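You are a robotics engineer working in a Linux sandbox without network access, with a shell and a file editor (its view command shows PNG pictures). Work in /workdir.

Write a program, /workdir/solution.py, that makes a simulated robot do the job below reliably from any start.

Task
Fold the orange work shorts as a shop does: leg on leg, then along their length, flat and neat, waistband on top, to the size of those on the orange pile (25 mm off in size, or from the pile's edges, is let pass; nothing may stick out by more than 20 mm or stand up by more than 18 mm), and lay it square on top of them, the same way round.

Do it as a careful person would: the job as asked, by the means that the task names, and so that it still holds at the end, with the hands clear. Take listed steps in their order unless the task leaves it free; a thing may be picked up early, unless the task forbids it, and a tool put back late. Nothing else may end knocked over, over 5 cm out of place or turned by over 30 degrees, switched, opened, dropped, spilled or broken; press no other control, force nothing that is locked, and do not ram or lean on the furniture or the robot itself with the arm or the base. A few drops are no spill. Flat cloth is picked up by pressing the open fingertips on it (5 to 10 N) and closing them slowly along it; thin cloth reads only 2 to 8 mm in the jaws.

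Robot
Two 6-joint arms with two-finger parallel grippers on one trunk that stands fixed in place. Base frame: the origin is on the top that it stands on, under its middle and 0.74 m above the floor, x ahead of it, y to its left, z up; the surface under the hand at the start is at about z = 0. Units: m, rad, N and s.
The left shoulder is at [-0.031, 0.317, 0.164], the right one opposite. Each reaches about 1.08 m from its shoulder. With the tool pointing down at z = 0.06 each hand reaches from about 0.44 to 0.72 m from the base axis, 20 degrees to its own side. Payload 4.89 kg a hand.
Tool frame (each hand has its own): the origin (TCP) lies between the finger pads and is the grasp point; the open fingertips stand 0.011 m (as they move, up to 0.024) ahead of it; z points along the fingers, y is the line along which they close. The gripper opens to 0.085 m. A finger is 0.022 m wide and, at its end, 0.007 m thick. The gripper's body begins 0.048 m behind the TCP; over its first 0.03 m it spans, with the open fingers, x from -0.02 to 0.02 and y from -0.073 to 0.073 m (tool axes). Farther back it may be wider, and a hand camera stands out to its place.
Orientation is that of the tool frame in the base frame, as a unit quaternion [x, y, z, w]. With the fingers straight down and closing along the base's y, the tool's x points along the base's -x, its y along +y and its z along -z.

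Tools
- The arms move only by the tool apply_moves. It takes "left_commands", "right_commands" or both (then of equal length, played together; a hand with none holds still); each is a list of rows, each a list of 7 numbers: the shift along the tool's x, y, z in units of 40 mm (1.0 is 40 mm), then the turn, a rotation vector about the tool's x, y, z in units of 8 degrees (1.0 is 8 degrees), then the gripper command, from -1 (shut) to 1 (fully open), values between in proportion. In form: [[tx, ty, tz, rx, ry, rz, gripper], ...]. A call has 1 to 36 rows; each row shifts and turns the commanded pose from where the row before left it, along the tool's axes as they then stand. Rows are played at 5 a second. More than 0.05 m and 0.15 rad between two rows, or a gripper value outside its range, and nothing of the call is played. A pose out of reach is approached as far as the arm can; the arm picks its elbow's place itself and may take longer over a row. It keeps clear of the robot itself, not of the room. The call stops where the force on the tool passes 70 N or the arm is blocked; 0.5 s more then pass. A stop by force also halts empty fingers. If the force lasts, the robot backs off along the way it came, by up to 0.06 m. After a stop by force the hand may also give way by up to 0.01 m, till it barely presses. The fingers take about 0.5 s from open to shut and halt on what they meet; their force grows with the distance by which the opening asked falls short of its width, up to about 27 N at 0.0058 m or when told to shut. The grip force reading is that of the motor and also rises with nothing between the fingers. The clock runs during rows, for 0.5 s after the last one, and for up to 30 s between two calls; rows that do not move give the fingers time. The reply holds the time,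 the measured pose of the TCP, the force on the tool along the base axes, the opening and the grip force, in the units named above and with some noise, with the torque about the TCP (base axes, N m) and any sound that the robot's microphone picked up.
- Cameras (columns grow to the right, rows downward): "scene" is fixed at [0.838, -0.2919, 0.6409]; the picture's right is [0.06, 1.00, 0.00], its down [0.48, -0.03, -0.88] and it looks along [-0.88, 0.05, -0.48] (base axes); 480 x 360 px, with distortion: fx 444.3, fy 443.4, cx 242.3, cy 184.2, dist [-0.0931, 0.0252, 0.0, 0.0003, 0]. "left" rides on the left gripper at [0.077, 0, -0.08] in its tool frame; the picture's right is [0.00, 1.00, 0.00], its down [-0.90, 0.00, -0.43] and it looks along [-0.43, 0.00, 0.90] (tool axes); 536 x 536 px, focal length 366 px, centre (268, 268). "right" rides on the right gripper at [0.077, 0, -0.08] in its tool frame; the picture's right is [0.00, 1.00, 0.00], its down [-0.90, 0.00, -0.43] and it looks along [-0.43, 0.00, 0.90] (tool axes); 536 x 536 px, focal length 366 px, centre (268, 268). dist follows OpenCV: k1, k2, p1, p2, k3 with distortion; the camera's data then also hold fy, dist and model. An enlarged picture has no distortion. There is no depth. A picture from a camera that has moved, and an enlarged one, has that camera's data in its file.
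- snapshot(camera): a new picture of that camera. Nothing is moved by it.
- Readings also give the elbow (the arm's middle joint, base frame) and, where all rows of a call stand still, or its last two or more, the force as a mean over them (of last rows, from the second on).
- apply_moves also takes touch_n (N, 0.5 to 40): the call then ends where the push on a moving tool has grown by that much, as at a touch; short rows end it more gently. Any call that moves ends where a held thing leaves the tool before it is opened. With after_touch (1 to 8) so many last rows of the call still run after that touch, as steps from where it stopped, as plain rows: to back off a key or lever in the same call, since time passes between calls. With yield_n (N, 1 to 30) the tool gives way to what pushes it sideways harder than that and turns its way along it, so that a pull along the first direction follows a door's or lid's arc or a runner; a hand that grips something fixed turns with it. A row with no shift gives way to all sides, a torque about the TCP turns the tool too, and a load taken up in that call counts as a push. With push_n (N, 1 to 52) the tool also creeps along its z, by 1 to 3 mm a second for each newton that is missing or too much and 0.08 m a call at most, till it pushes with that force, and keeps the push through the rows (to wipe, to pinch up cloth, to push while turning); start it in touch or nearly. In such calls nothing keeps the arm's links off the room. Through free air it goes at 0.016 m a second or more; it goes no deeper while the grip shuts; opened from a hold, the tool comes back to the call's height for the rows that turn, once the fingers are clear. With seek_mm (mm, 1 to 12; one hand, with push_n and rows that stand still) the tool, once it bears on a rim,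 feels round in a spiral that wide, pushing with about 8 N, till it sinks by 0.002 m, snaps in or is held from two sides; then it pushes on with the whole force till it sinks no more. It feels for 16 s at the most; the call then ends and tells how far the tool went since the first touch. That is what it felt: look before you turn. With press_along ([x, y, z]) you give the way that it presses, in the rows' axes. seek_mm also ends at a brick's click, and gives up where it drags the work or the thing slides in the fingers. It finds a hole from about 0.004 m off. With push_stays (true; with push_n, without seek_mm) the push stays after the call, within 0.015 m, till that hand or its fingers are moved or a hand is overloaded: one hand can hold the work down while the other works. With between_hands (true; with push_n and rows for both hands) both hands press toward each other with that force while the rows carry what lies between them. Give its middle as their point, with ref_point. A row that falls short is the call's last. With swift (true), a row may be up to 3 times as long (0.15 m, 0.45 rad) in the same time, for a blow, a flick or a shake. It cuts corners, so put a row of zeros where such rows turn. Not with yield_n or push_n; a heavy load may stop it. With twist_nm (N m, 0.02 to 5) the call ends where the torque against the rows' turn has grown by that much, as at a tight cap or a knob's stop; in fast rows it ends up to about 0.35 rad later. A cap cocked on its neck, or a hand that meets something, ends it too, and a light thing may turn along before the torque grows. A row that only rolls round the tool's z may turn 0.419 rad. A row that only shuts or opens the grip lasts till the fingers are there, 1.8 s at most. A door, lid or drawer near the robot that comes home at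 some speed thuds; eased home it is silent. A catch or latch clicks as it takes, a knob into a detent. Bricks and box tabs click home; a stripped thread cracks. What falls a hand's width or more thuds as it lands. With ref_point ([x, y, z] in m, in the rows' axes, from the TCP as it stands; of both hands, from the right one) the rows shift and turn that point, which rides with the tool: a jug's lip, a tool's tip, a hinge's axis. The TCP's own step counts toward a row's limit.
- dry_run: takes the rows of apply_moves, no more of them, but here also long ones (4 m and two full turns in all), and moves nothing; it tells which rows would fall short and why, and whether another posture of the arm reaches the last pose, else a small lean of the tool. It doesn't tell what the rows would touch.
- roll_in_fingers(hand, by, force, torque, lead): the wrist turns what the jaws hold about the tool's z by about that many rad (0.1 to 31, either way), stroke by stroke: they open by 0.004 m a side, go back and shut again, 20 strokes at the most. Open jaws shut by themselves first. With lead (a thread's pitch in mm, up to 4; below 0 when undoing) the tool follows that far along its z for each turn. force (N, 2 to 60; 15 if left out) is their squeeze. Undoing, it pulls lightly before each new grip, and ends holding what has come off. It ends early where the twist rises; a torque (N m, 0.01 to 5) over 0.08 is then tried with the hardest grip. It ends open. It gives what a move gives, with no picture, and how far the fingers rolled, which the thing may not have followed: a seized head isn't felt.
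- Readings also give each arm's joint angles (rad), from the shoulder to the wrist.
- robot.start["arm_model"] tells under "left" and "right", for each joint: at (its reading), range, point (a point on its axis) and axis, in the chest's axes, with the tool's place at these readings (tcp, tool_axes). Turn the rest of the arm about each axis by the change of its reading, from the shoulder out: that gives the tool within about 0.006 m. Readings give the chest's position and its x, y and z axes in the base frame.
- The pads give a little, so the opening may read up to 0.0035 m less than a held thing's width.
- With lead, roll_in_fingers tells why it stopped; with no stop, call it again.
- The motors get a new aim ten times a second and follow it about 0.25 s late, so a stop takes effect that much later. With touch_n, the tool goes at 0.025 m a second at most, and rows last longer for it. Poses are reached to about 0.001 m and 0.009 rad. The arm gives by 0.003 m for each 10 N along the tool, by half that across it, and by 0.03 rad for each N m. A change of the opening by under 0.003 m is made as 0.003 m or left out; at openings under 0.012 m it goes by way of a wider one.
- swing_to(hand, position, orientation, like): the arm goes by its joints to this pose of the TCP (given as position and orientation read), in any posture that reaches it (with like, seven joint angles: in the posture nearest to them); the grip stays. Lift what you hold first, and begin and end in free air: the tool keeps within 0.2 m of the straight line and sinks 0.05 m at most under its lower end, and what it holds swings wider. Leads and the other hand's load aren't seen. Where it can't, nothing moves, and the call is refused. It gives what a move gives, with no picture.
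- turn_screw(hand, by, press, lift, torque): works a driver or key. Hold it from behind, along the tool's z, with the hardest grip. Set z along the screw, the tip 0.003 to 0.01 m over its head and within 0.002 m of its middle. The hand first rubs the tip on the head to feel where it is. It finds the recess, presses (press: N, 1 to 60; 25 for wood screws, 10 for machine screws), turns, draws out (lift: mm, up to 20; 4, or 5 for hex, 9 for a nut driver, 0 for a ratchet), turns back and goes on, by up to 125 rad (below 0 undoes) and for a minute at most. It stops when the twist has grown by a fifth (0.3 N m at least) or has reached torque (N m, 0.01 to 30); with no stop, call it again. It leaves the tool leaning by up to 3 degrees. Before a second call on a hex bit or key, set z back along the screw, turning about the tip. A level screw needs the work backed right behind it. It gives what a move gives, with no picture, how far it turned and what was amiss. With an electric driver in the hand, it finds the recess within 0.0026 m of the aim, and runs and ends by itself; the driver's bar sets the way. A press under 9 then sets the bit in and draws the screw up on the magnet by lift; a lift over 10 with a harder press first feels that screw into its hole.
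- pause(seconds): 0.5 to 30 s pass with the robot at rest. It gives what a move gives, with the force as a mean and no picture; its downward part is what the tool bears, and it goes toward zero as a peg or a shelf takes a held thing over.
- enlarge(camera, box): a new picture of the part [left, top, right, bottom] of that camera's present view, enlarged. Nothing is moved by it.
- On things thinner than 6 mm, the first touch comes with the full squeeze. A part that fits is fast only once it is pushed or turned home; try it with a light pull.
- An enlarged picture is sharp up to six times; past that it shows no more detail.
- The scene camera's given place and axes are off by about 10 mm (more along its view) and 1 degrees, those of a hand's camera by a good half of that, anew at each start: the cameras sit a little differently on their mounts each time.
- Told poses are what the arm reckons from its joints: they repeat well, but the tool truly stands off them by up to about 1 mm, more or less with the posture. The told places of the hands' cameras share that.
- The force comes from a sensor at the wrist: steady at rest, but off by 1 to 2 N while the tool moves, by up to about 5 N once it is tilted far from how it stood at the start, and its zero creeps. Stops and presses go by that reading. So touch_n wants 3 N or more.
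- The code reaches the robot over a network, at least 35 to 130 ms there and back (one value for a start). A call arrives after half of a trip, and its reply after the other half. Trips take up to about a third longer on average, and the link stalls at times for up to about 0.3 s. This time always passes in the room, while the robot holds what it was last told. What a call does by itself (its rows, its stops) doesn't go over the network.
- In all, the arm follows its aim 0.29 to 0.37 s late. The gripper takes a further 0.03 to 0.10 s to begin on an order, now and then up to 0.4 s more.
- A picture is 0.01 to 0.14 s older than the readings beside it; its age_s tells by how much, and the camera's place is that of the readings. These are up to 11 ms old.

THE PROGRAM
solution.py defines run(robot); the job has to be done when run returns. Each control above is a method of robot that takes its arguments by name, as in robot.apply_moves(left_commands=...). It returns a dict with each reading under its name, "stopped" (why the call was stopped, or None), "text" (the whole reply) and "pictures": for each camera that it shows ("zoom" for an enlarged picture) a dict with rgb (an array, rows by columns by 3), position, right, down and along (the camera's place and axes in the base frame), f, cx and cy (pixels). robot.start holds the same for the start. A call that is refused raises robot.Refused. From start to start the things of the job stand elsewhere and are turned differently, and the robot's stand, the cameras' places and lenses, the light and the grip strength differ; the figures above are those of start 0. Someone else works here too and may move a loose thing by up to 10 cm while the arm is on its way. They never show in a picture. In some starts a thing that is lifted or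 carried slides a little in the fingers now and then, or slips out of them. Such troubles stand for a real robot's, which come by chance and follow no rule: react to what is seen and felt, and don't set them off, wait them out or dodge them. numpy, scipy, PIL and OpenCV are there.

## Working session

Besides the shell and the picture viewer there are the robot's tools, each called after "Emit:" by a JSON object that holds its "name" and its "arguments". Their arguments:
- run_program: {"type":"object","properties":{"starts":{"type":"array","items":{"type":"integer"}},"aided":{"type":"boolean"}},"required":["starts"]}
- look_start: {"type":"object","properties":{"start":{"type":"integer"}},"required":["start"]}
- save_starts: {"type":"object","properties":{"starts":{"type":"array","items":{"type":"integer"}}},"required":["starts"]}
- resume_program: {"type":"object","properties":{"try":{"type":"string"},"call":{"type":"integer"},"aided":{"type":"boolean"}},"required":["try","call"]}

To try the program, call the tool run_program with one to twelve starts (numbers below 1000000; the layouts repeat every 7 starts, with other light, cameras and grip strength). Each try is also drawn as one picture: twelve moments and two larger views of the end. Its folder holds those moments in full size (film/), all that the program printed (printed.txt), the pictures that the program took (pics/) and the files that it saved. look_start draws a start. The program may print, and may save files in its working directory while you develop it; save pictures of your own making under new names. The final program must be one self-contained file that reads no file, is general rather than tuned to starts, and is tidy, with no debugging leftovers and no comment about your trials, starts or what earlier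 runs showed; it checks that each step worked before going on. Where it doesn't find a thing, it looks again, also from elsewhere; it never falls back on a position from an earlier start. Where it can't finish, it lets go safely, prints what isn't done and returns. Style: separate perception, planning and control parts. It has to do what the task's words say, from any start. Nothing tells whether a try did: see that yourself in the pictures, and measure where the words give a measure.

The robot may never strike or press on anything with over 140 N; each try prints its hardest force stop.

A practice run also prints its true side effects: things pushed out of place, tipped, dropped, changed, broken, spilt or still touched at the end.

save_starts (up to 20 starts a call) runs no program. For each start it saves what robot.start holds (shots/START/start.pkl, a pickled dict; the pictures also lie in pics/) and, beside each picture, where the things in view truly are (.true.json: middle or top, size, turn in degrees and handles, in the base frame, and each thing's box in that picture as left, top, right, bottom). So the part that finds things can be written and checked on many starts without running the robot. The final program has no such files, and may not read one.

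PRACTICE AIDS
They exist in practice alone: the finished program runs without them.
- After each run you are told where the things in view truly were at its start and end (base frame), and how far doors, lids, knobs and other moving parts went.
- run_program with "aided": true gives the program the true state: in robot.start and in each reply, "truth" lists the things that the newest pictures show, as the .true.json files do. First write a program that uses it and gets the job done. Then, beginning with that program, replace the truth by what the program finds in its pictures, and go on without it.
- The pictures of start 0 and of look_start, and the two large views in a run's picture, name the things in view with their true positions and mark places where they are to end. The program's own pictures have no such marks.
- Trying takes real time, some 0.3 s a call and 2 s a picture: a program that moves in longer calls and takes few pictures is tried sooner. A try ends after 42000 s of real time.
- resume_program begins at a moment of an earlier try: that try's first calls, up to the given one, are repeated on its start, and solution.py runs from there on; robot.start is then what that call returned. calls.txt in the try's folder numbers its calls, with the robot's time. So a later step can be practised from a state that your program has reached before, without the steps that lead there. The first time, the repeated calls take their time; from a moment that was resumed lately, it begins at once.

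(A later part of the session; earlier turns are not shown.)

```bash
cd /workdir && cat dev/m/c_plan.py dev/m/d_move.py
```

```text
# ---------------------------------------------------------------------------------------------------------------------
# Planning
# ---------------------------------------------------------------------------------------------------------------------

ARM_BASE = {hand: np.array([0.06, 0.42 * SIDE[hand]]) for hand in HANDS}
FOLDING_PLACE = Frame((0.235, 0.278), -90)
LANE_X = 0.345
EDGE_BITE = 0.026
CROSS_FOLD = 0.26
WAIST_CREEP = np.array([0.008, 0.014])
HEM_TO_HEM = 0.7

# For a hanging length: x, y, z and lean of the right hand as the shorts hang, as they touch down and at the end.
TRAILS = {0.3: [(0.35, -0.03, 0.46, 0), (0.36, -0.06, 0.35, 0), (0.41, -0.37, 0.14, 0)],
          0.52: [(0.33, -0.03, 0.68, 25), (0.35, -0.075, 0.56, 15), (0.41, -0.56, 0.2, 0)],
          HEM_TO_HEM: [(0.32, 0, 0.73, 35), (0.33, -0.14, 0.665, 25), (0.4, -0.72, 0.236, 0)]}

Grip = namedtuple('Grip', 'xy yaw gap z lean', defaults=(0.0, (0, 0)))


def pose(xy=None, z=None, yaw=None, lean=None, gap=None):
    """A waypoint of the fingertips, [x, y, z, yaw, lean x, lean y, gap]; what is left out stays as it was.

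    The fingers point down and the camera looks toward `yaw`; `lean` swings the fingers toward +x and +y.
    """
    parts = zip((xy, z, yaw, lean, gap), (2, 1, 1, 2, 1))
    return np.concatenate([np.full(n, np.nan) if part is None else np.ravel(part)[:n] for part, n in parts])


def abreast(x, y, z, half, **rest):
    """A waypoint for each hand, `half` to either side of (x, y)."""
    return {hand: pose((x, y + SIDE[hand] * half), z, **rest) for hand in HANDS}


def chain(*steps):
    return {hand: [step[hand] for step in steps] for hand in steps[0]}


def inward_yaw(hand):
    return -90 * SIDE[hand]


def roomy(hand, xy, lean=(0, 0)):
    """The lean, changed as far as needed to keep the wrist off the bench's far wall and off the arm's own base."""
    lean = np.array(lean, float)
    if xy[0] > 0.5:
        lean[0] = max(lean[0], min(22, (xy[0] - 0.5) * 450))
    wrist = np.array(xy) - 0.27 * np.sin(np.radians(lean)) - ARM_BASE[hand]
    return lean - unit(wrist) * np.degrees(max(0, 0.285 - np.linalg.norm(wrist)) / 0.27)


def edge_grip(edge, inward, yaw, bite, z=-0.001, lean=(0, 0)):
    """One finger beside the cloth's edge and the other `bite` inside it, so that all plies are taken."""
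    gap = bite + 0.016
    return Grip(edge + (bite - gap / 2) * inward, yaw + wrap(bearing(inward) + 90 - yaw, 180), gap, z, lean)


def tip_grip(hand, tip, inward):
    yaw = inward_yaw(hand) + wrap(bearing(inward) - inward_yaw(hand), 180)
    return Grip(tip + 0.022 * inward, yaw, 0.055)


def heap_grip(patch, aim):
    """The hand and the grip that take tangled shorts as near to `aim` as the fingers find cloth under them."""
    depth = -patch.outside(patch.points)
    inner = patch.points[depth >= min(0.033, depth.max())]
    spot = inner[np.argmin(np.linalg.norm(inner - aim, axis=1))]
    hand = 'right' if spot[1] < 0.2 else 'left'
    return hand, Grip(spot, inward_yaw(hand), OPEN, 0.003 if patch.area < 0.07 else 0.0)


def above(hand, grip):
    return pose(grip.xy, grip.z + 0.062, grip.yaw, roomy(hand, grip.xy, grip.lean), grip.gap)


def closing(grip):
    """Down onto the cloth and slowly shut; a slight to and fro frees the plies from the bench."""
    down = [pose(z=grip.z + height) for height in (0.03, 0.01, 0, 0)]
    shut = [pose(grip.xy + 0.0015 * sway * heading(grip.yaw), gap=grip.gap * share)
            for share, sway in ((0.75, 1), (0.5, -1), (0.25, 1), (0, -1))]
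    return down + shut + [pose(grip.xy)]


def opening(held, z, away, gap):
    """From the waypoint `held`: open at height `z`, draw the fingers out by `away` and back off along them."""
    xy, back = held[:2], -np.tan(np.radians(held[4:6]))
    return [pose(z=z + 0.004), pose(z=z, gap=gap / 2), pose(gap=gap), pose(), pose(xy + away / 2, z + 0.002),
            *(pose(xy + away + back * (rise - 0.01), z + rise) for rise in (0.01, 0.035, 0.06))]


def trail_paths(xy, length):
    """The right hand hangs up shorts of about this length and trails them to its side, their far end between the arms.

    The left hand makes room and then comes back to look at that end.
    """
    course = resample(np.reshape(list(TRAILS.values()), (3, -1)), list(TRAILS), [length]).reshape(3, 4)
    lift = pose(0.4 * np.array(xy) + (0.2, -0.06), 0.28 + 0.3 * max(0, -xy[1] - 0.2), lean=(0, 0))
    return {'right': [lift, *(pose((x, y), z, 90, (0, lean)) for x, y, z, lean in course)],
            'left': [aside('left'), pose(), pose(), pose((0.36, 0), 0.35)]}


def aside(hand):
    return pose((0.36, 0.35 * SIDE[hand]), 0.41, inward_yaw(hand), (0, 0), OPEN)


def hanging_length(hand_place, tip):
    """The length of cloth from a hand that trails it to its far end on the bench."""
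    return np.linalg.norm(hand_place[:2] - tip) + 0.5 * hand_place[2]


def hem_lift():
    """From a trail whose far end the left hand has taken, to both hands level above the far side of the bench."""
    return {'right': [pose((0.4, -0.55), 0.43), pose((0.49, -0.27), 0.52, 90)],
            'left': [pose((0.4, -0.02), 0.28), pose((0.49, 0.27), 0.52, -90, (0, 0))]}


def hem_lay(half):
    """Lays shorts that hang by their hems with the waistband at the far side."""
    return chain(abreast(0.53, 0, 0.476, half), abreast(0.52, 0, 0.406, half), abreast(0.21, 0, 0.236, half),
                 abreast(0.17, 0, 0.176, 0.2))


def waist_grips(patch, frame):
    """An edge grip on each end of the waistband."""
    ends = np.clip(patch.span(frame, v=0.025), -0.185, 0.185)
    grips = {}
    for hand in HANDS:
        side = SIDE[hand] * np.sign(frame.u[1])
        yaw = 0 if frame.v[0] < 0 else -180 * SIDE[hand]
        grips[hand] = edge_grip(frame.at((ends[int(side > 0)], 0.027)), -side * frame.u, yaw, 0.022, z=0)
    return grips


def waist_lift(grips):
    """Hangs the shorts by the waistband, its ends bent toward the side that will lie below."""
    half = np.linalg.norm(grips['left'].xy - grips['right'].xy) / 2 - 0.015
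    return {hand: [pose(grip.xy - (0, 0.015 * SIDE[hand]), 0.1), pose((0.45, SIDE[hand] * half), 0.53, 0, (0, 0))]
            for hand, grip in grips.items()}


def waist_lay(half):
    """Draws the hanging shorts toward the robot while lowering them; at last the hands roll the band over."""
    high = chain(abreast(0.545, -0.005, 0.5, half), abreast(0.55, -0.005, 0.44, half),
                 abreast(0.33, -0.005, 0.245, half))
    return {hand: high[hand] + [pose((0.135, SIDE[hand] * half - 0.005), 0.016, -SIDE[hand] * 180,
                                     (0, 10 * SIDE[hand]))] for hand in HANDS}


def leg_fold(patch, frame):
    """Grips on the right side seam, and the arcs that carry it onto the left one."""
    grips, arcs = {}, {}
    for hand, v, yaw, lean, last_lean in (('right', 0.1, 180, -5, 28), ('left', 0.38, 0, 5, -30)):
        least, most = patch.span(frame, v=v)
        grips[hand] = edge_grip(frame.at((least, v)), frame.u, yaw, EDGE_BITE, lean=(lean, 0))
        start, goal = frame.at((least + EDGE_BITE, v)), frame.at((most - EDGE_BITE + 0.006, v))
        height = 0.425 * np.linalg.norm(goal - start)
        arcs[hand] = [pose(start + (goal - start) * (1 - np.cos(t)) / 2, 0.014 + height * np.sin(t),
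                           lean=(lean, last_lean * t / np.pi)) for t in np.linspace(0, np.pi, 9)[1:]]
    return grips, arcs


def cross_fold_grips(patch, frame):
    """Grips at both ends of the line on which the legs are to fold under.

    The line slants a little, which swings the hems out to the width of the shorts on the pile.
    """
    slope = np.clip((FOLDED_SIZE[0] - patch.bounds(frame)[1][0]) / 0.4, 0, 0.06)
    hip = patch.span(frame, v=CROSS_FOLD)[1]
    return {hand: Grip(frame.at((u, CROSS_FOLD + slope * (u - hip / 2))), bearing(frame.u), 0.06, 0.001)
            for hand, u in (('right', 0.028), ('left', hip - 0.025))}


def packet_grips(patch, frame):
    """Edge grips at both ends of the cross fold."""
    hip = patch.span(frame, v=patch.bounds(frame)[1][1] - 0.04)[1]
    return {hand: edge_grip(frame.at((u, patch.span(frame, u=u)[1])), -frame.v, 0, 0.04, z=0.001)
            for hand, u in (('left', 0.028), ('right', hip - 0.033))}


def hang_and_lay(grips, source, target, level, drag):
    """Two moves for shorts held on the cross fold: up and round, then down, from the frame `source` to `target`.

    The hands lead as they sink, so the legs come to lie below and the waistband on top.
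    """
    inner, outer = sorted(grips, key=lambda hand: source.own(grips[hand].xy)[0])
    start, line = (grips[inner].xy + grips[outer].xy) / 2, grips[outer].xy - grips[inner].xy
    half = np.linalg.norm(line) / 2 + 0.001
    first, turn = bearing(line), wrap(target.angle - source.angle)

    def bar(xy, z, share=1.0, tilt=0):
        angle = first + share * turn
        ends = {inner: -heading(angle), outer: heading(angle)}
        return {hand: pose(xy + half * end, z, angle, roomy(hand, xy + half * end, tilt * target.v - 3 * end))
                for hand, end in ends.items()}

    u, v = source.own(start) - WAIST_CREEP
    length = FOLDED_SIZE[1] + 0.008
    hang = target.at((u, v - length - drag + 0.03))
    up = chain({hand: pose(z=0.15) for hand in HANDS}, bar(start, 0.32, 0),
               bar(np.minimum((start + hang) / 2, (0.4, np.inf)), 0.34, 0.5), bar(hang, level + length + 0.03))
    down = chain(bar(target.at((u, v - length - drag)), level + length - 0.02),
                 bar(target.at((u, v - length / 2)), level + length / 2 + 0.015),
                 bar(target.at((u, v)), level + 0.02, tilt=-13))
    return up, down


def square_on(pile, packet, frame):
    """Where the frame of the folded shorts is to come, for them to lie in the middle of the pile."""
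    return Frame(pile.at(PILE_MIDDLE - np.mean(packet.bounds(frame), axis=0)), pile.angle)


def pat(hand, xy, z, yaw, lean=(0, 0), gap=0.02):
    return [pose(xy, z + 0.045, yaw, roomy(hand, xy, lean), gap), pose(z=z + 0.012), pose(z=z), pose(),
            pose(z=z + 0.045)]


def pats(hand, corners, z):
    """Presses the cloth flat along the line through these corners, with both fingertips on that line."""
    line = outline(corners)
    count = int(np.ceil(len(line) / 5.4))
    path = []
    for i in ((np.arange(count) + 0.5) * (len(line) - 1) / count).astype(int):
        along = bearing(line[min(i + 2, len(line) - 1)] - line[max(i - 1, 0)])
        path += pat(hand, line[i], z, inward_yaw(hand) / 2 + wrap(along + 90 - inward_yaw(hand) / 2, 180))
    return path


def band_end(u):
    return [(u, -0.002), (u, 0.044)]


def flat_pats(patch, frame):
    """Presses out the pleats that the fingers left in both ends of the waistband."""
    ends = dict(zip(('right', 'left'), patch.span(frame, v=0.025)))
    return {hand: pats(hand, frame.at(band_end(u - 0.009 * SIDE[hand])), 0) for hand, u in ends.items()}


def leg_fold_pats(patch, frame):
    """Presses the centre fold, leaning away from the robot's post at the waistband, and then the side seam."""
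    beside_post = [row for v in (0.018, 0.04) for row in pat('right', frame.at((0.007, v)), -0.001, 0, (-28, 0), 0.001)]
    seam = [(patch.span(frame, v=v)[1] - 0.012, v) for v in (0.01, 0.04, 0.09, 0.15)]
    return ({'right': beside_post + pats('right', frame.at([(0.009, 0.08), (0.009, CROSS_FOLD - 0.03)]), 0)},
            {'left': pats('left', frame.at([(seam[0][0], -0.002), *seam[1:]]), 0.001)})


def stack_pats(packet, frame, target):
    """Presses the folded shorts, once they lie at `target`: side seam, cross fold and centre fold."""
    end = packet.span(frame, v=0.025)[1] - 0.01
    hip = packet.span(frame, v=CROSS_FOLD - 0.03)[1] - 0.02
    fold = [(u, packet.span(frame, u=min(max(u, 0.03), hip - 0.02))[1] - 0.016) for u in (hip, 0.004)]
    lines = band_end(end), [(end + 0.01, 0.05), (0.23, 0.16), fold[0]], fold, [(0.008, fold[1][1]), (0.008, 0)]
    return {'right': [row for line in lines for row in pats('right', target.at(line), PILE_HEIGHT + 0.004)]}


def parking_place(packet):
    """Where the pile is to stand for the laying: beside the folded shorts and in reach of both hands."""
    return folded_about(np.array([LANE_X + 0.015, min(-0.14, packet.points[:, 1].min() - 0.2)]), 180)


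def next_leg(pile, goal):
    """Where the next push is to leave the pile, or None at the goal. It passes the right arm's base in a lane."""
    (x, y), (goal_x, goal_y) = middle(pile), middle(goal)
    if abs(y - goal_y) < 0.03:
        return None if abs(x - goal_x) < 0.025 or min(x, goal_x) > LANE_X - 0.02 else goal
    if x < LANE_X - 0.03:
        return folded_about(np.array([LANE_X + 0.01, y + (LANE_X - x) * slant(pile)]), 180)
    lane_x = max(goal_x, LANE_X - 0.01)
    return folded_about(np.array([lane_x, goal_y + (lane_x - goal_x) * slant(goal)]), 180)


def slant(pile):
    """The drift along y for each metre along x while the pile is pushed from its own angle to square, or back."""
    return np.tan(np.radians(wrap(pile.angle - 180) / 2))


def push_paths(pile, goal):
    """The open fingers of the right hand go down beside the pile, push it to `goal` and rise: three paths."""
    shift = pile.own(middle(goal)) - FOLDED_SIZE / 2
    axis = np.argmax(np.abs(shift))
    way = np.eye(2)[axis] * np.sign(shift[axis])
    contact = FOLDED_SIZE / 2 - way * (FOLDED_SIZE / 2 + 0.016)

    def at(share, back, z):
        frame = folded_about(middle(pile) + share * (middle(goal) - middle(pile)),
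                             pile.angle + share * wrap(goal.angle - pile.angle))
        xy = frame.at(contact - back * way)
        lean = (8 if axis == 0 else 4) * (frame.at(way) - frame.origin)
        return pose(xy, z, wrap(frame.angle - 180) - 90 * (axis == 0), roomy('right', xy, lean), OPEN)

    return ([at(0, 0.02, z) for z in (0.2, 0.07, 0.03, 0.007)], [at(share, 0, 0.007) for share in np.linspace(0, 1, 6)],
            [pose(), pose(), at(1, 0.012, 0.01), at(1, 0.02, 0.04), at(1, 0.02, 0.1), pose(z=0.2)])


def clearing_grip(pieces, pile):
    """A grip of the left hand on shorts that lie untidily on or beside the pile."""
    points = np.concatenate([piece.points[piece.outside(piece.points) < -0.02] for piece in pieces])
    off_pile = np.max(np.abs(pile.own(points) - FOLDED_SIZE / 2) - FOLDED_SIZE / 2, axis=1) > 0.05
    points = points[off_pile & (points[:, 1] > -0.2) & (points[:, 0] > 0.15) & (points[:, 0] < 0.5)]
    if len(points):
        return Grip(points[np.argmin(np.linalg.norm(points - (0.36, 0.1), axis=1))], 0, OPEN, 0.002)
    return Grip(middle(pile), 0, OPEN, PILE_HEIGHT + 0.003)


CLEARING_PATH = [pose(z=0.3), pose((0.32, 0), 0.73, -90, (0, -35)), pose((0.33, 0.14), 0.665, lean=(0, -25)),
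                 pose((0.37, 0.27), 0.5, lean=(0, 0)), pose(z=0.1)]


# ---------------------------------------------------------------------------------------------------------------------
# Control
# ---------------------------------------------------------------------------------------------------------------------

def tool_axes(yaw, lean):
    upright = Rotation.from_euler('z', yaw, degrees=True).as_matrix() @ np.diag([-1.0, 1.0, -1.0])
    return Rotation.from_rotvec([lean[1], -lean[0], 0], degrees=True).as_matrix() @ upright


def tip_offset(axes, gap):
    """From the TCP to the middle between the fingertips, at the height of their lowest edge."""
    return tip_length(gap) * axes[:, 2] - [0, 0, 0.011 * abs(axes[2, 0]) + gap / 2 * abs(axes[2, 1])]


class Arms:
    """Turns waypoints into rows of apply_moves and keeps the latest readings."""

    def __init__(self, robot):
        self.robot, self.reading = robot, robot.start
        self.aim = {}
        for hand in HANDS:
            self.take_aim(hand, self.gap(hand))

    def position(self, hand):
        return np.array(self.reading[hand + '_position'], float)

    def axes(self, hand):
        return Rotation.from_quat(self.reading[hand + '_orientation']).as_matrix()

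    def gap(self, hand):
        return float(self.reading[hand + '_finger_gap'])

    def take_aim(self, hand, gap):
        """Makes the measured pose the last waypoint; the joints tell how far round the wrist is."""
        axes, joints = self.axes(hand), self.reading[hand + '_joint angles']
        lean = unit(axes[:2, 2]) * np.degrees(np.arccos(np.clip(-axes[2, 2], -1, 1)))
        yaw = bearing(-(tool_axes(0, lean) @ np.diag([-1.0, 1.0, -1.0])).T @ axes[:, 0])
        by_joints = SIDE[hand] * np.degrees(joints[-1] - joints[0])
        tip = self.position(hand) + tip_offset(axes, gap)
        self.aim[hand] = pose(tip, tip[2], by_joints + wrap(yaw - by_joints), lean, gap)

    def fill(self, hand, waypoints):
        filled = [self.aim[hand]]
        for waypoint in np.atleast_2d(waypoints):
            filled.append(np.where(np.isnan(waypoint), filled[-1], waypoint))
        return np.array(filled)

    def move(self, paths, speed, then=None, **options):
        """The hands pass their waypoints together, easing in and out of `speed`; the rows `then` follow."""
        paths = {hand: self.fill(hand, path) for hand, path in paths.items()}
        stride = speed / 5
        steps = np.diff(list(paths.values()), axis=1)
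        rows_needed = np.maximum(np.linalg.norm(steps[..., :3], axis=2) / stride,
                                 np.linalg.norm(steps[..., 3:6], axis=2) / min(200 * stride, 22))
        marks = np.r_[0, np.cumsum(np.maximum(rows_needed.max(0), 1e-3))]
        pace = np.r_[0.5, np.ones(max(0, int(np.ceil(marks[-1])) - 1)), 0.5]
        moments = np.cumsum(pace) * marks[-1] / pace.sum()
        then = then or {}
        still = [pose()] * max(map(len, then.values()), default=0)
        return self.play({hand: [*resample(path, marks, moments), *then.get(hand, still)]
                          for hand, path in paths.items()}, **options)

    def play(self, paths, **options):
        """One row for each waypoint, more where a step is too long. Returns why the hands stopped short, or None."""
        paths = {hand: self.fill(hand, path) for hand, path in paths.items()}
        steps = np.diff(list(paths.values()), axis=1)
        sizes = np.maximum(np.linalg.norm(steps[..., :3], axis=2) / 0.13, np.linalg.norm(steps[..., 3:6], axis=2) / 23)
        marks = np.r_[0, np.cumsum(np.floor(sizes.max(0)) + 1)]
        paths = {hand: resample(path, marks, np.arange(1, marks[-1] + 1)) for hand, path in paths.items()}
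        for first in range(0, int(marks[-1]), 36):
            trouble = self.send({hand: path[first:first + 36] for hand, path in paths.items()}, options)
            if trouble:
                return trouble
        return None

    def send(self, paths, options):
        rows = {hand + '_commands': self.rows(hand, path) for hand, path in paths.items()}
        every = np.concatenate(list(rows.values()))
        if np.linalg.norm(every[:, :3], axis=1).max() > 1.24 or np.linalg.norm(every[:, 3:6], axis=1).max() > 1.07:
            options = dict(options, swift=True)
        try:
            self.reading = self.robot.apply_moves(**rows, **options)
        except self.robot.Refused as refusal:
            return f'a move was refused ({refusal})'
        trouble = self.reading['stopped']
        for hand, path in paths.items():
            self.aim[hand] = goal = path[-1]
            tip = self.position(hand) + tip_offset(self.axes(hand), goal[6])
            if self.reading['stopped'] or np.linalg.norm(tip - goal[:3]) > 0.012:
                self.take_aim(hand, goal[6])
                trouble = trouble or f'the {hand} hand fell short'
        return trouble

    def rows(self, hand, waypoints):
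        place, axes = self.position(hand), self.axes(hand)
        rows = []
        for waypoint in waypoints:
            goal = tool_axes(waypoint[3], waypoint[4:6])
            tcp = waypoint[:3] - tip_offset(goal, waypoint[6])
            turn = Rotation.from_matrix(axes.T @ goal).as_rotvec(degrees=True)
            grip = np.clip(2 * waypoint[6] / OPEN - 1, -1, 1)
            rows.append([*(axes.T @ (tcp - place) / 0.04).tolist(), *(turn / 8).tolist(), float(grip)])
            place, axes = tcp, goal
        return rows


class Hands(Arms):
    """Handles cloth, and raises a Mishap where a move is cut short or a hand loses its hold."""

    def holds(self, hand):
        return self.aim[hand][6] == 0 and self.gap(hand) > 0.0008

    def check_holds(self):
        for hand in HANDS:
            if self.aim[hand][6] == 0 and not self.holds(hand):
                raise Mishap(f'the cloth left the {hand} hand')

    def go(self, paths, speed, then=None):
        trouble = self.move(paths, speed, then)
        if trouble:
            raise Mishap(trouble)

    def carry(self, paths, speed, then=None):
        self.go(paths, speed, then)
        self.check_holds()

    def pinch(self, grips, via=None):
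        """Takes the cloth; a hand that comes up empty tries again, wider open and pressing harder."""
        via = via or {}
        for _ in range(3):
            trouble = self.move({hand: [*via.get(hand, []), above(hand, grip)] for hand, grip in grips.items()}, 0.5,
                                then={hand: closing(grip) for hand, grip in grips.items()})
            if any(np.linalg.norm(self.aim[hand][:3] - (*grip.xy, grip.z)) > 0.012 for hand, grip in grips.items()):
                raise Mishap(trouble)
            grips = {hand: grip._replace(gap=min(grip.gap + 0.012, OPEN), z=grip.z - 0.002)
                     for hand, grip in grips.items() if not self.holds(hand)}
            if not grips:
                return
            via = {}
        raise Mishap('the fingers found no cloth')

    def stretch(self, most, force):
        """Draws the hands apart until the cloth is taut, and returns half the distance between them."""
        def line():
            return self.aim['left'][:3] - self.aim['right'][:3]

        step = unit(line()) * max(most - np.linalg.norm(line()), 0.002) / 2
        goals = {hand: self.aim[hand][:3] + SIDE[hand] * step for hand in HANDS}
        self.move({hand: pose(goal, goal[2]) for hand, goal in goals.items()}, 0.12, touch_n=force)
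        self.check_holds()
        return np.linalg.norm(line()) / 2

    def shake(self):
        self.play({hand: [pose(self.aim[hand][:2] - (back, 0)) for back in [0.04, 0.04, 0, 0] * 2 + [0]]
                   for hand in HANDS})
        self.check_holds()

    def press(self, paths):
        """Plays these pats; a hand that has none waits aside."""
        for hand in set(HANDS) - set(paths):
            self.go({hand: [pose(z=max(self.aim[hand][2], 0.2)), aside(hand)]}, 0.6)
        if self.move({hand: [path[0] + pose((0, 0), 0.06, 0, (0, 0), 0), path[0]] for hand, path in paths.items()}, 0.5,
                     then={hand: [*path, pose(z=path[-1][2] + 0.1)] for hand, path in paths.items()}):
            self.go({hand: pose(z=0.2) for hand in paths}, 0.3)

    def let_go(self, z, away, gap):
        self.play({hand: opening(self.aim[hand], z, np.array(away[hand]), gap) for hand in HANDS})

    def put_down(self):
        """Lowers what is still held onto the bench, lets go and lifts the hands clear."""
        raised = [hand for hand in HANDS if self.holds(hand) and self.aim[hand][2] > 0.13]
        if len(raised) == 1:
            idle = OTHER[raised[0]]
            self.move({idle: [pose(z=max(self.aim[idle][2], 0.2), gap=OPEN), aside(idle)]}, 0.4)
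        if raised:
            places = {hand: np.clip(self.aim[hand][:2], (0.25, -0.3), (0.45, 0.3)) for hand in raised}
            self.move({hand: pose(xy, 0.13, lean=roomy(hand, xy)) for hand, xy in places.items()}, 0.3)
        self.play({hand: [pose(gap=max(0.05, self.aim[hand][6])), pose()] for hand in HANDS})
        self.move({hand: pose(z=max(self.aim[hand][2], 0.38)) for hand in HANDS}, 0.4)


class Eyes:
    """Brings the hand cameras to their vantage points and takes pictures."""

    def __init__(self, robot, arms):
        self.robot, self.arms = robot, arms
        self.errors = {hand: np.zeros(6) for hand in HANDS}

    def look(self, *hands):
        pictures = {hand: self.robot.snapshot(camera=hand)['pictures'][hand] for hand in hands}
        return [View(picture, hand, self.arms.gap(hand)).corrected(self.errors[hand])
                for hand, picture in pictures.items()]

    def look_from(self, paths):
        self.arms.move(paths, 0.6, then={hand: [pose()] for hand in paths})
        return self.look(*paths)

    def overview(self, x=0.35, y=0.0, z=0.45, via=None):
        """Two views of the place (x, y), from its left and from its right."""
        return self.look_from({hand: [*(via or {}).get(hand, []),
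                                      pose((x, y + 0.15 * SIDE[hand]), z, inward_yaw(hand), (0, 0), OPEN)]
                               for hand in HANDS})

    def survey(self):
        """Views of the whole bench, which also tell how the cameras sit on their mounts."""
        self.errors = {hand: np.zeros(6) for hand in HANDS}
        self.arms.move({hand: pose(z=0.41, lean=(0, 0), gap=OPEN) for hand in HANDS}, 0.45)
        views = self.look_from({'left': pose((0.35, 0.2), 0.29, 40), 'right': pose((0.25, -0.62), 0.47, -90)})
        views += self.look_from({'left': pose((0.33, 0.22), 0.24, -20), 'right': pose((0.36, -0.3), 0.26, 0)})
        views += self.look_from({hand: pose((0.33, 0.22 * SIDE[hand]), 0.49, inward_yaw(hand)) for hand in HANDS})
        self.errors = mount_errors(views)
        return [view.corrected(self.errors[view.hand]) for view in views]
```

```bash
cd /workdir && cat dev/m/e_job.py
```

```text
# ---------------------------------------------------------------------------------------------------------------------
# The job
# ---------------------------------------------------------------------------------------------------------------------

PATIENCE = 900


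class Job:
    """The steps in their order. Each one looks at its result and raises a Mishap if it is not good."""

    def __init__(self, robot):
        self.hands = Hands(robot)
        self.eyes = Eyes(robot, self.hands)
        self.deadline = robot.start['time'] + PATIENCE
        self.untanglings = 0
        self.home = None
        self.pile = None
        self.stacked = False

    def out_of_time(self):
        return self.hands.reading['time'] > self.deadline

    def do(self):
        views = self.eyes.survey()
        while not self.stacked:
            try:
                self.stack(*self.fold_across(*self.fold_legs(*self.flatten(views))))
            except Mishap as mishap:
                print('Taking the job up again:', mishap)
                self.hands.put_down()
                if self.home:
                    self.clear_pile()
                    self.return_pile()
                views = self.eyes.overview()
        self.return_pile()

    def find_shorts(self, views, z):
        pieces = patches(views, z) or patches(self.eyes.survey(), z)
        if not pieces:
            raise Stuck('the shorts are nowhere on the bench')
        return pieces[0]

    def flatten(self, views):
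        """Works on the shorts until they lie flat, with the waistband toward the robot."""
        lays = 0
        while not self.out_of_time():
            slack = 0.003 * max(0, self.untanglings - 1)
            shorts = self.find_shorts(views, 0.004)
            frame, fault = lying_flat(shorts)
            if fault < 0.018 + slack:
                return shorts, frame
            waist = free_waist(shorts, slack)
            if waist and lays < 2:
                views, lays = self.spread(shorts, waist), lays + 1
            else:
                views, lays = self.untangle(self.find_shorts(views, 0.015)), 0
        raise Stuck('the shorts could not be laid flat in time')

    def untangle(self, shorts):
        """Goes from far end to far end until each hand has a hem corner, and lays the waistband open."""
        aim = np.array([0.33, 0]) + 0.12 * heading(-90 + 137 * self.untanglings) * (self.untanglings > 0)
        self.untanglings += 1
        hand, grip = heap_grip(shorts, aim)
        self.hands.go({OTHER[hand]: aside(OTHER[hand])}, 0.6)
        self.hands.pinch({hand: grip}, {hand: [pose(grip.xy, 0.28, grip.yaw, roomy(hand, grip.xy))]})
        if hand == 'left':
            self.hands.carry({hand: [pose(z=0.3), pose((0.36, 0), lean=(0, 0))]}, 0.4)
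            self.hands.put_down()
            return self.eyes.overview()
        end, length = self.trail(0.52)
        for hop in range(5):
            if hop and length > HEM_TO_HEM - 0.02:
                break
            lower = pose((0.43, max(-0.45, self.hands.aim['right'][1])), 0.14)
            self.hands.go({'right': lower, 'left': aside('left')}, 0.45,
                          then={'right': [pose(z=0.17, gap=OPEN), pose(z=0.2), pose(z=0.27)]})
            self.hands.pinch({'right': tip_grip('right', *end)})
            end, length = self.trail(HEM_TO_HEM)
        self.hands.pinch({'left': tip_grip('left', *end)})
        self.hands.carry(hem_lift(), 0.45)
        half = self.hands.stretch(0.63, 3) - 0.005
        self.hands.go(hem_lay(half), 0.3, then={hand: [pose(z=0.2, gap=OPEN), pose(z=0.22), pose(z=0.25)]
                                                for hand in HANDS})
        return self.eyes.overview()

    def trail(self, length):
        """Trails the shorts so that their far end is in reach of both hands; returns it and their length up to it."""
        for _ in range(3):
            self.hands.carry(trail_paths(self.hands.aim['right'][:2], length), 0.45, then={'right': [pose()]})
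            pieces = patches(self.eyes.look('left'), 0.004)
            if not pieces:
                length -= 0.25
                continue
            tip, inward = far_tip(pieces[0], np.array([0, 1]))
            length = hanging_length(self.hands.aim['right'], tip)
            if tip[1] > -0.25:
                return (tip, inward), length
        raise Mishap('the end of the trailed shorts is out of reach')

    def spread(self, shorts, waist):
        """Hangs the shorts by the waistband and lays them flat."""
        grips = waist_grips(shorts, waist)
        self.hands.pinch(grips)
        self.hands.carry(waist_lift(grips), 0.4)
        half = self.hands.stretch(0.37, 4) - 0.004
        self.hands.shake()
        self.hands.carry(waist_lay(half), 0.3)
        self.hands.let_go(0.005, {hand: (-0.01, 0.012 * SIDE[hand]) for hand in HANDS}, 0.04)
        return self.eyes.overview(0.32, via=chain(abreast(0.2, 0, 0.25, 0.17)))

    def fold_legs(self, shorts, flat):
        self.hands.press(flat_pats(shorts, flat))
        grips, arcs = leg_fold(shorts, flat)
        self.hands.pinch(grips, {'right': [pose((0.22, -0.22), 0.2, 150, (0, 0))],
                                 'left': [pose((0.42, 0.08), 0.3, -20, (0, 0))]})
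        self.hands.carry(arcs, 0.25)
        self.hands.let_go(0.008, {'left': 0.035 * flat.u, 'right': 0.012 * flat.u}, 0.04)
        via = {'right': [pose((0.22, 0.08), 0.3)], 'left': [pose((0.44, 0.33), 0.3)]}
        for paths in leg_fold_pats(*self.check_legs(flat, via)):
            self.hands.press(paths)
        return self.check_legs(flat, {hand: [pose(z=0.35)] for hand in HANDS})

    def check_legs(self, flat, via):
        shorts = self.find_shorts(self.eyes.overview(0.35, 0.13, via=via), 0.008)
        frame = along_centre_fold(shorts, flat)
        if not legs_aligned(shorts, frame):
            raise Mishap('the legs do not lie on each other')
        return shorts, frame

    def fold_across(self, shorts, frame):
        grips = cross_fold_grips(shorts, frame)
        self.hands.pinch(grips, {hand: [pose(z=0.3, yaw=90)] for hand in HANDS})
        self.lay(grips, frame, FOLDING_PLACE, level=0, drag=0.05)
        views = self.eyes.overview(0.38, 0.17, via={'right': [pose((0.28, -0.05), 0.3)],
                                                    'left': [pose((0.48, 0.2), 0.33)]})
        packet = self.find_shorts(views, 0.012)
        frame = along_centre_fold(packet, FOLDING_PLACE)
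        if not folded_to_size(packet, frame):
            raise Mishap('the folded shorts are not of the size of those on the pile')
        return packet, frame

    def lay(self, grips, source, target, level, drag):
        up, down = hang_and_lay(grips, source, target, level, drag)
        self.hands.carry(up, 0.3, then={'left': [pose()]})
        if min(self.hands.gap(hand) for hand in HANDS) < 0.0045:
            raise Mishap('a ply slid out of the fingers')
        self.hands.carry(down, 0.25)
        self.hands.let_go(level + 0.01, {hand: 0.025 * target.v for hand in HANDS}, 0.05)

    def stack(self, packet, frame):
        """Fetches the pile, lays the folded shorts on it and presses them flat."""
        self.hands.go({'left': pose((0.36, 0.36), 0.42)}, 0.6)
        self.home = self.find_pile((0.2, -0.67), via=[pose((0.38, -0.2), 0.4, -60)])
        self.slide_pile(parking_place(packet))
        grips, target = packet_grips(packet, frame), square_on(self.pile, packet, frame)
        self.hands.pinch(grips, {'left': [pose((0.28, 0.2), 0.3, 0)], 'right': [pose((0.47, -0.05), 0.3, 0)]})
        self.lay(grips, frame, target, level=PILE_HEIGHT, drag=0)
        self.hands.press(stack_pats(packet, frame, target))
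        views = self.eyes.overview(*middle(self.pile), via={hand: [pose(z=0.35)] for hand in HANDS})
        if overhang(self.find_shorts(views, PILE_HEIGHT + 0.012), self.pile) > 0.02:
            raise Mishap('the shorts do not lie square on the pile')
        self.stacked = True

    def find_pile(self, near, via=()):
        """Looks for the pile from above `near`, then from above what it saw, then along the right wing."""
        places = [near, None, (0.3, -0.8), (0.4, -0.5), (0.38, -0.2)]
        pile = None
        for place in places:
            x, y = place if place is not None else middle(pile) if pile else near
            xy = (np.clip(x, 0.25, 0.42), y + 0.05)
            views = self.eyes.look_from({'right': [*via, pose(xy, 0.45, -90, roomy('right', xy), OPEN)]})
            pile, match = best_pile(views)
            if match > (0.3 if self.stacked else 0.65):
                self.pile = pile
                return pile
            via = ()
        raise Stuck('the pile is nowhere to be seen')

    def slide_pile(self, goal):
        """Pushes the pile leg by leg, looking after each push where it went."""
        for _ in range(8):
            leg = next_leg(self.pile, goal)
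            if leg is None:
                return
            down, push, up = push_paths(self.pile, leg)
            if not self.hands.move({'right': down[:2]}, 0.5, then={'right': down[2:] + [pose()]}):
                self.hands.move({'right': push}, 0.2, then={'right': up})
            if self.hands.aim['right'][2] < 0.15:
                self.hands.move({'right': pose(z=0.2)}, 0.3)
            self.find_pile(middle(leg))
        raise Stuck('the pile does not go where it is pushed')

    def clear_pile(self):
        """Takes shorts that were badly laid or dropped away from the pile, to the left side of the bench."""
        for _ in range(3):
            pieces = patches(self.eyes.overview(0.36, -0.02, 0.5), 0.015)
            try:
                self.hands.go({'right': pose((0.36, -0.45), 0.42)}, 0.6)
                self.hands.pinch({'left': clearing_grip(pieces, self.pile)})
                self.hands.carry({'left': CLEARING_PATH}, 0.4)
                return
            except Mishap as mishap:
                print('Clearing the pile again:', mishap)
            finally:
                self.hands.put_down()
        raise Stuck('the shorts could not be taken off the pile')

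    def return_pile(self):
        self.hands.move({'left': pose((0.36, 0.42), 0.35)}, 0.6)
        if not self.stacked:
            self.find_pile(middle(self.pile))
        self.slide_pile(self.home)
        self.home = None


def run(robot):
    job = Job(robot)
    try:
        job.do()
        print('The shorts lie folded on the pile.')
    except Stuck as reason:
        job.hands.put_down()
        left = ['the shorts are not folded on the pile'] * (not job.stacked)
        left += ['the pile is not back in its place'] * bool(job.home)
        print(f'Not done: {" and ".join(left)}, because {reason}.')
```

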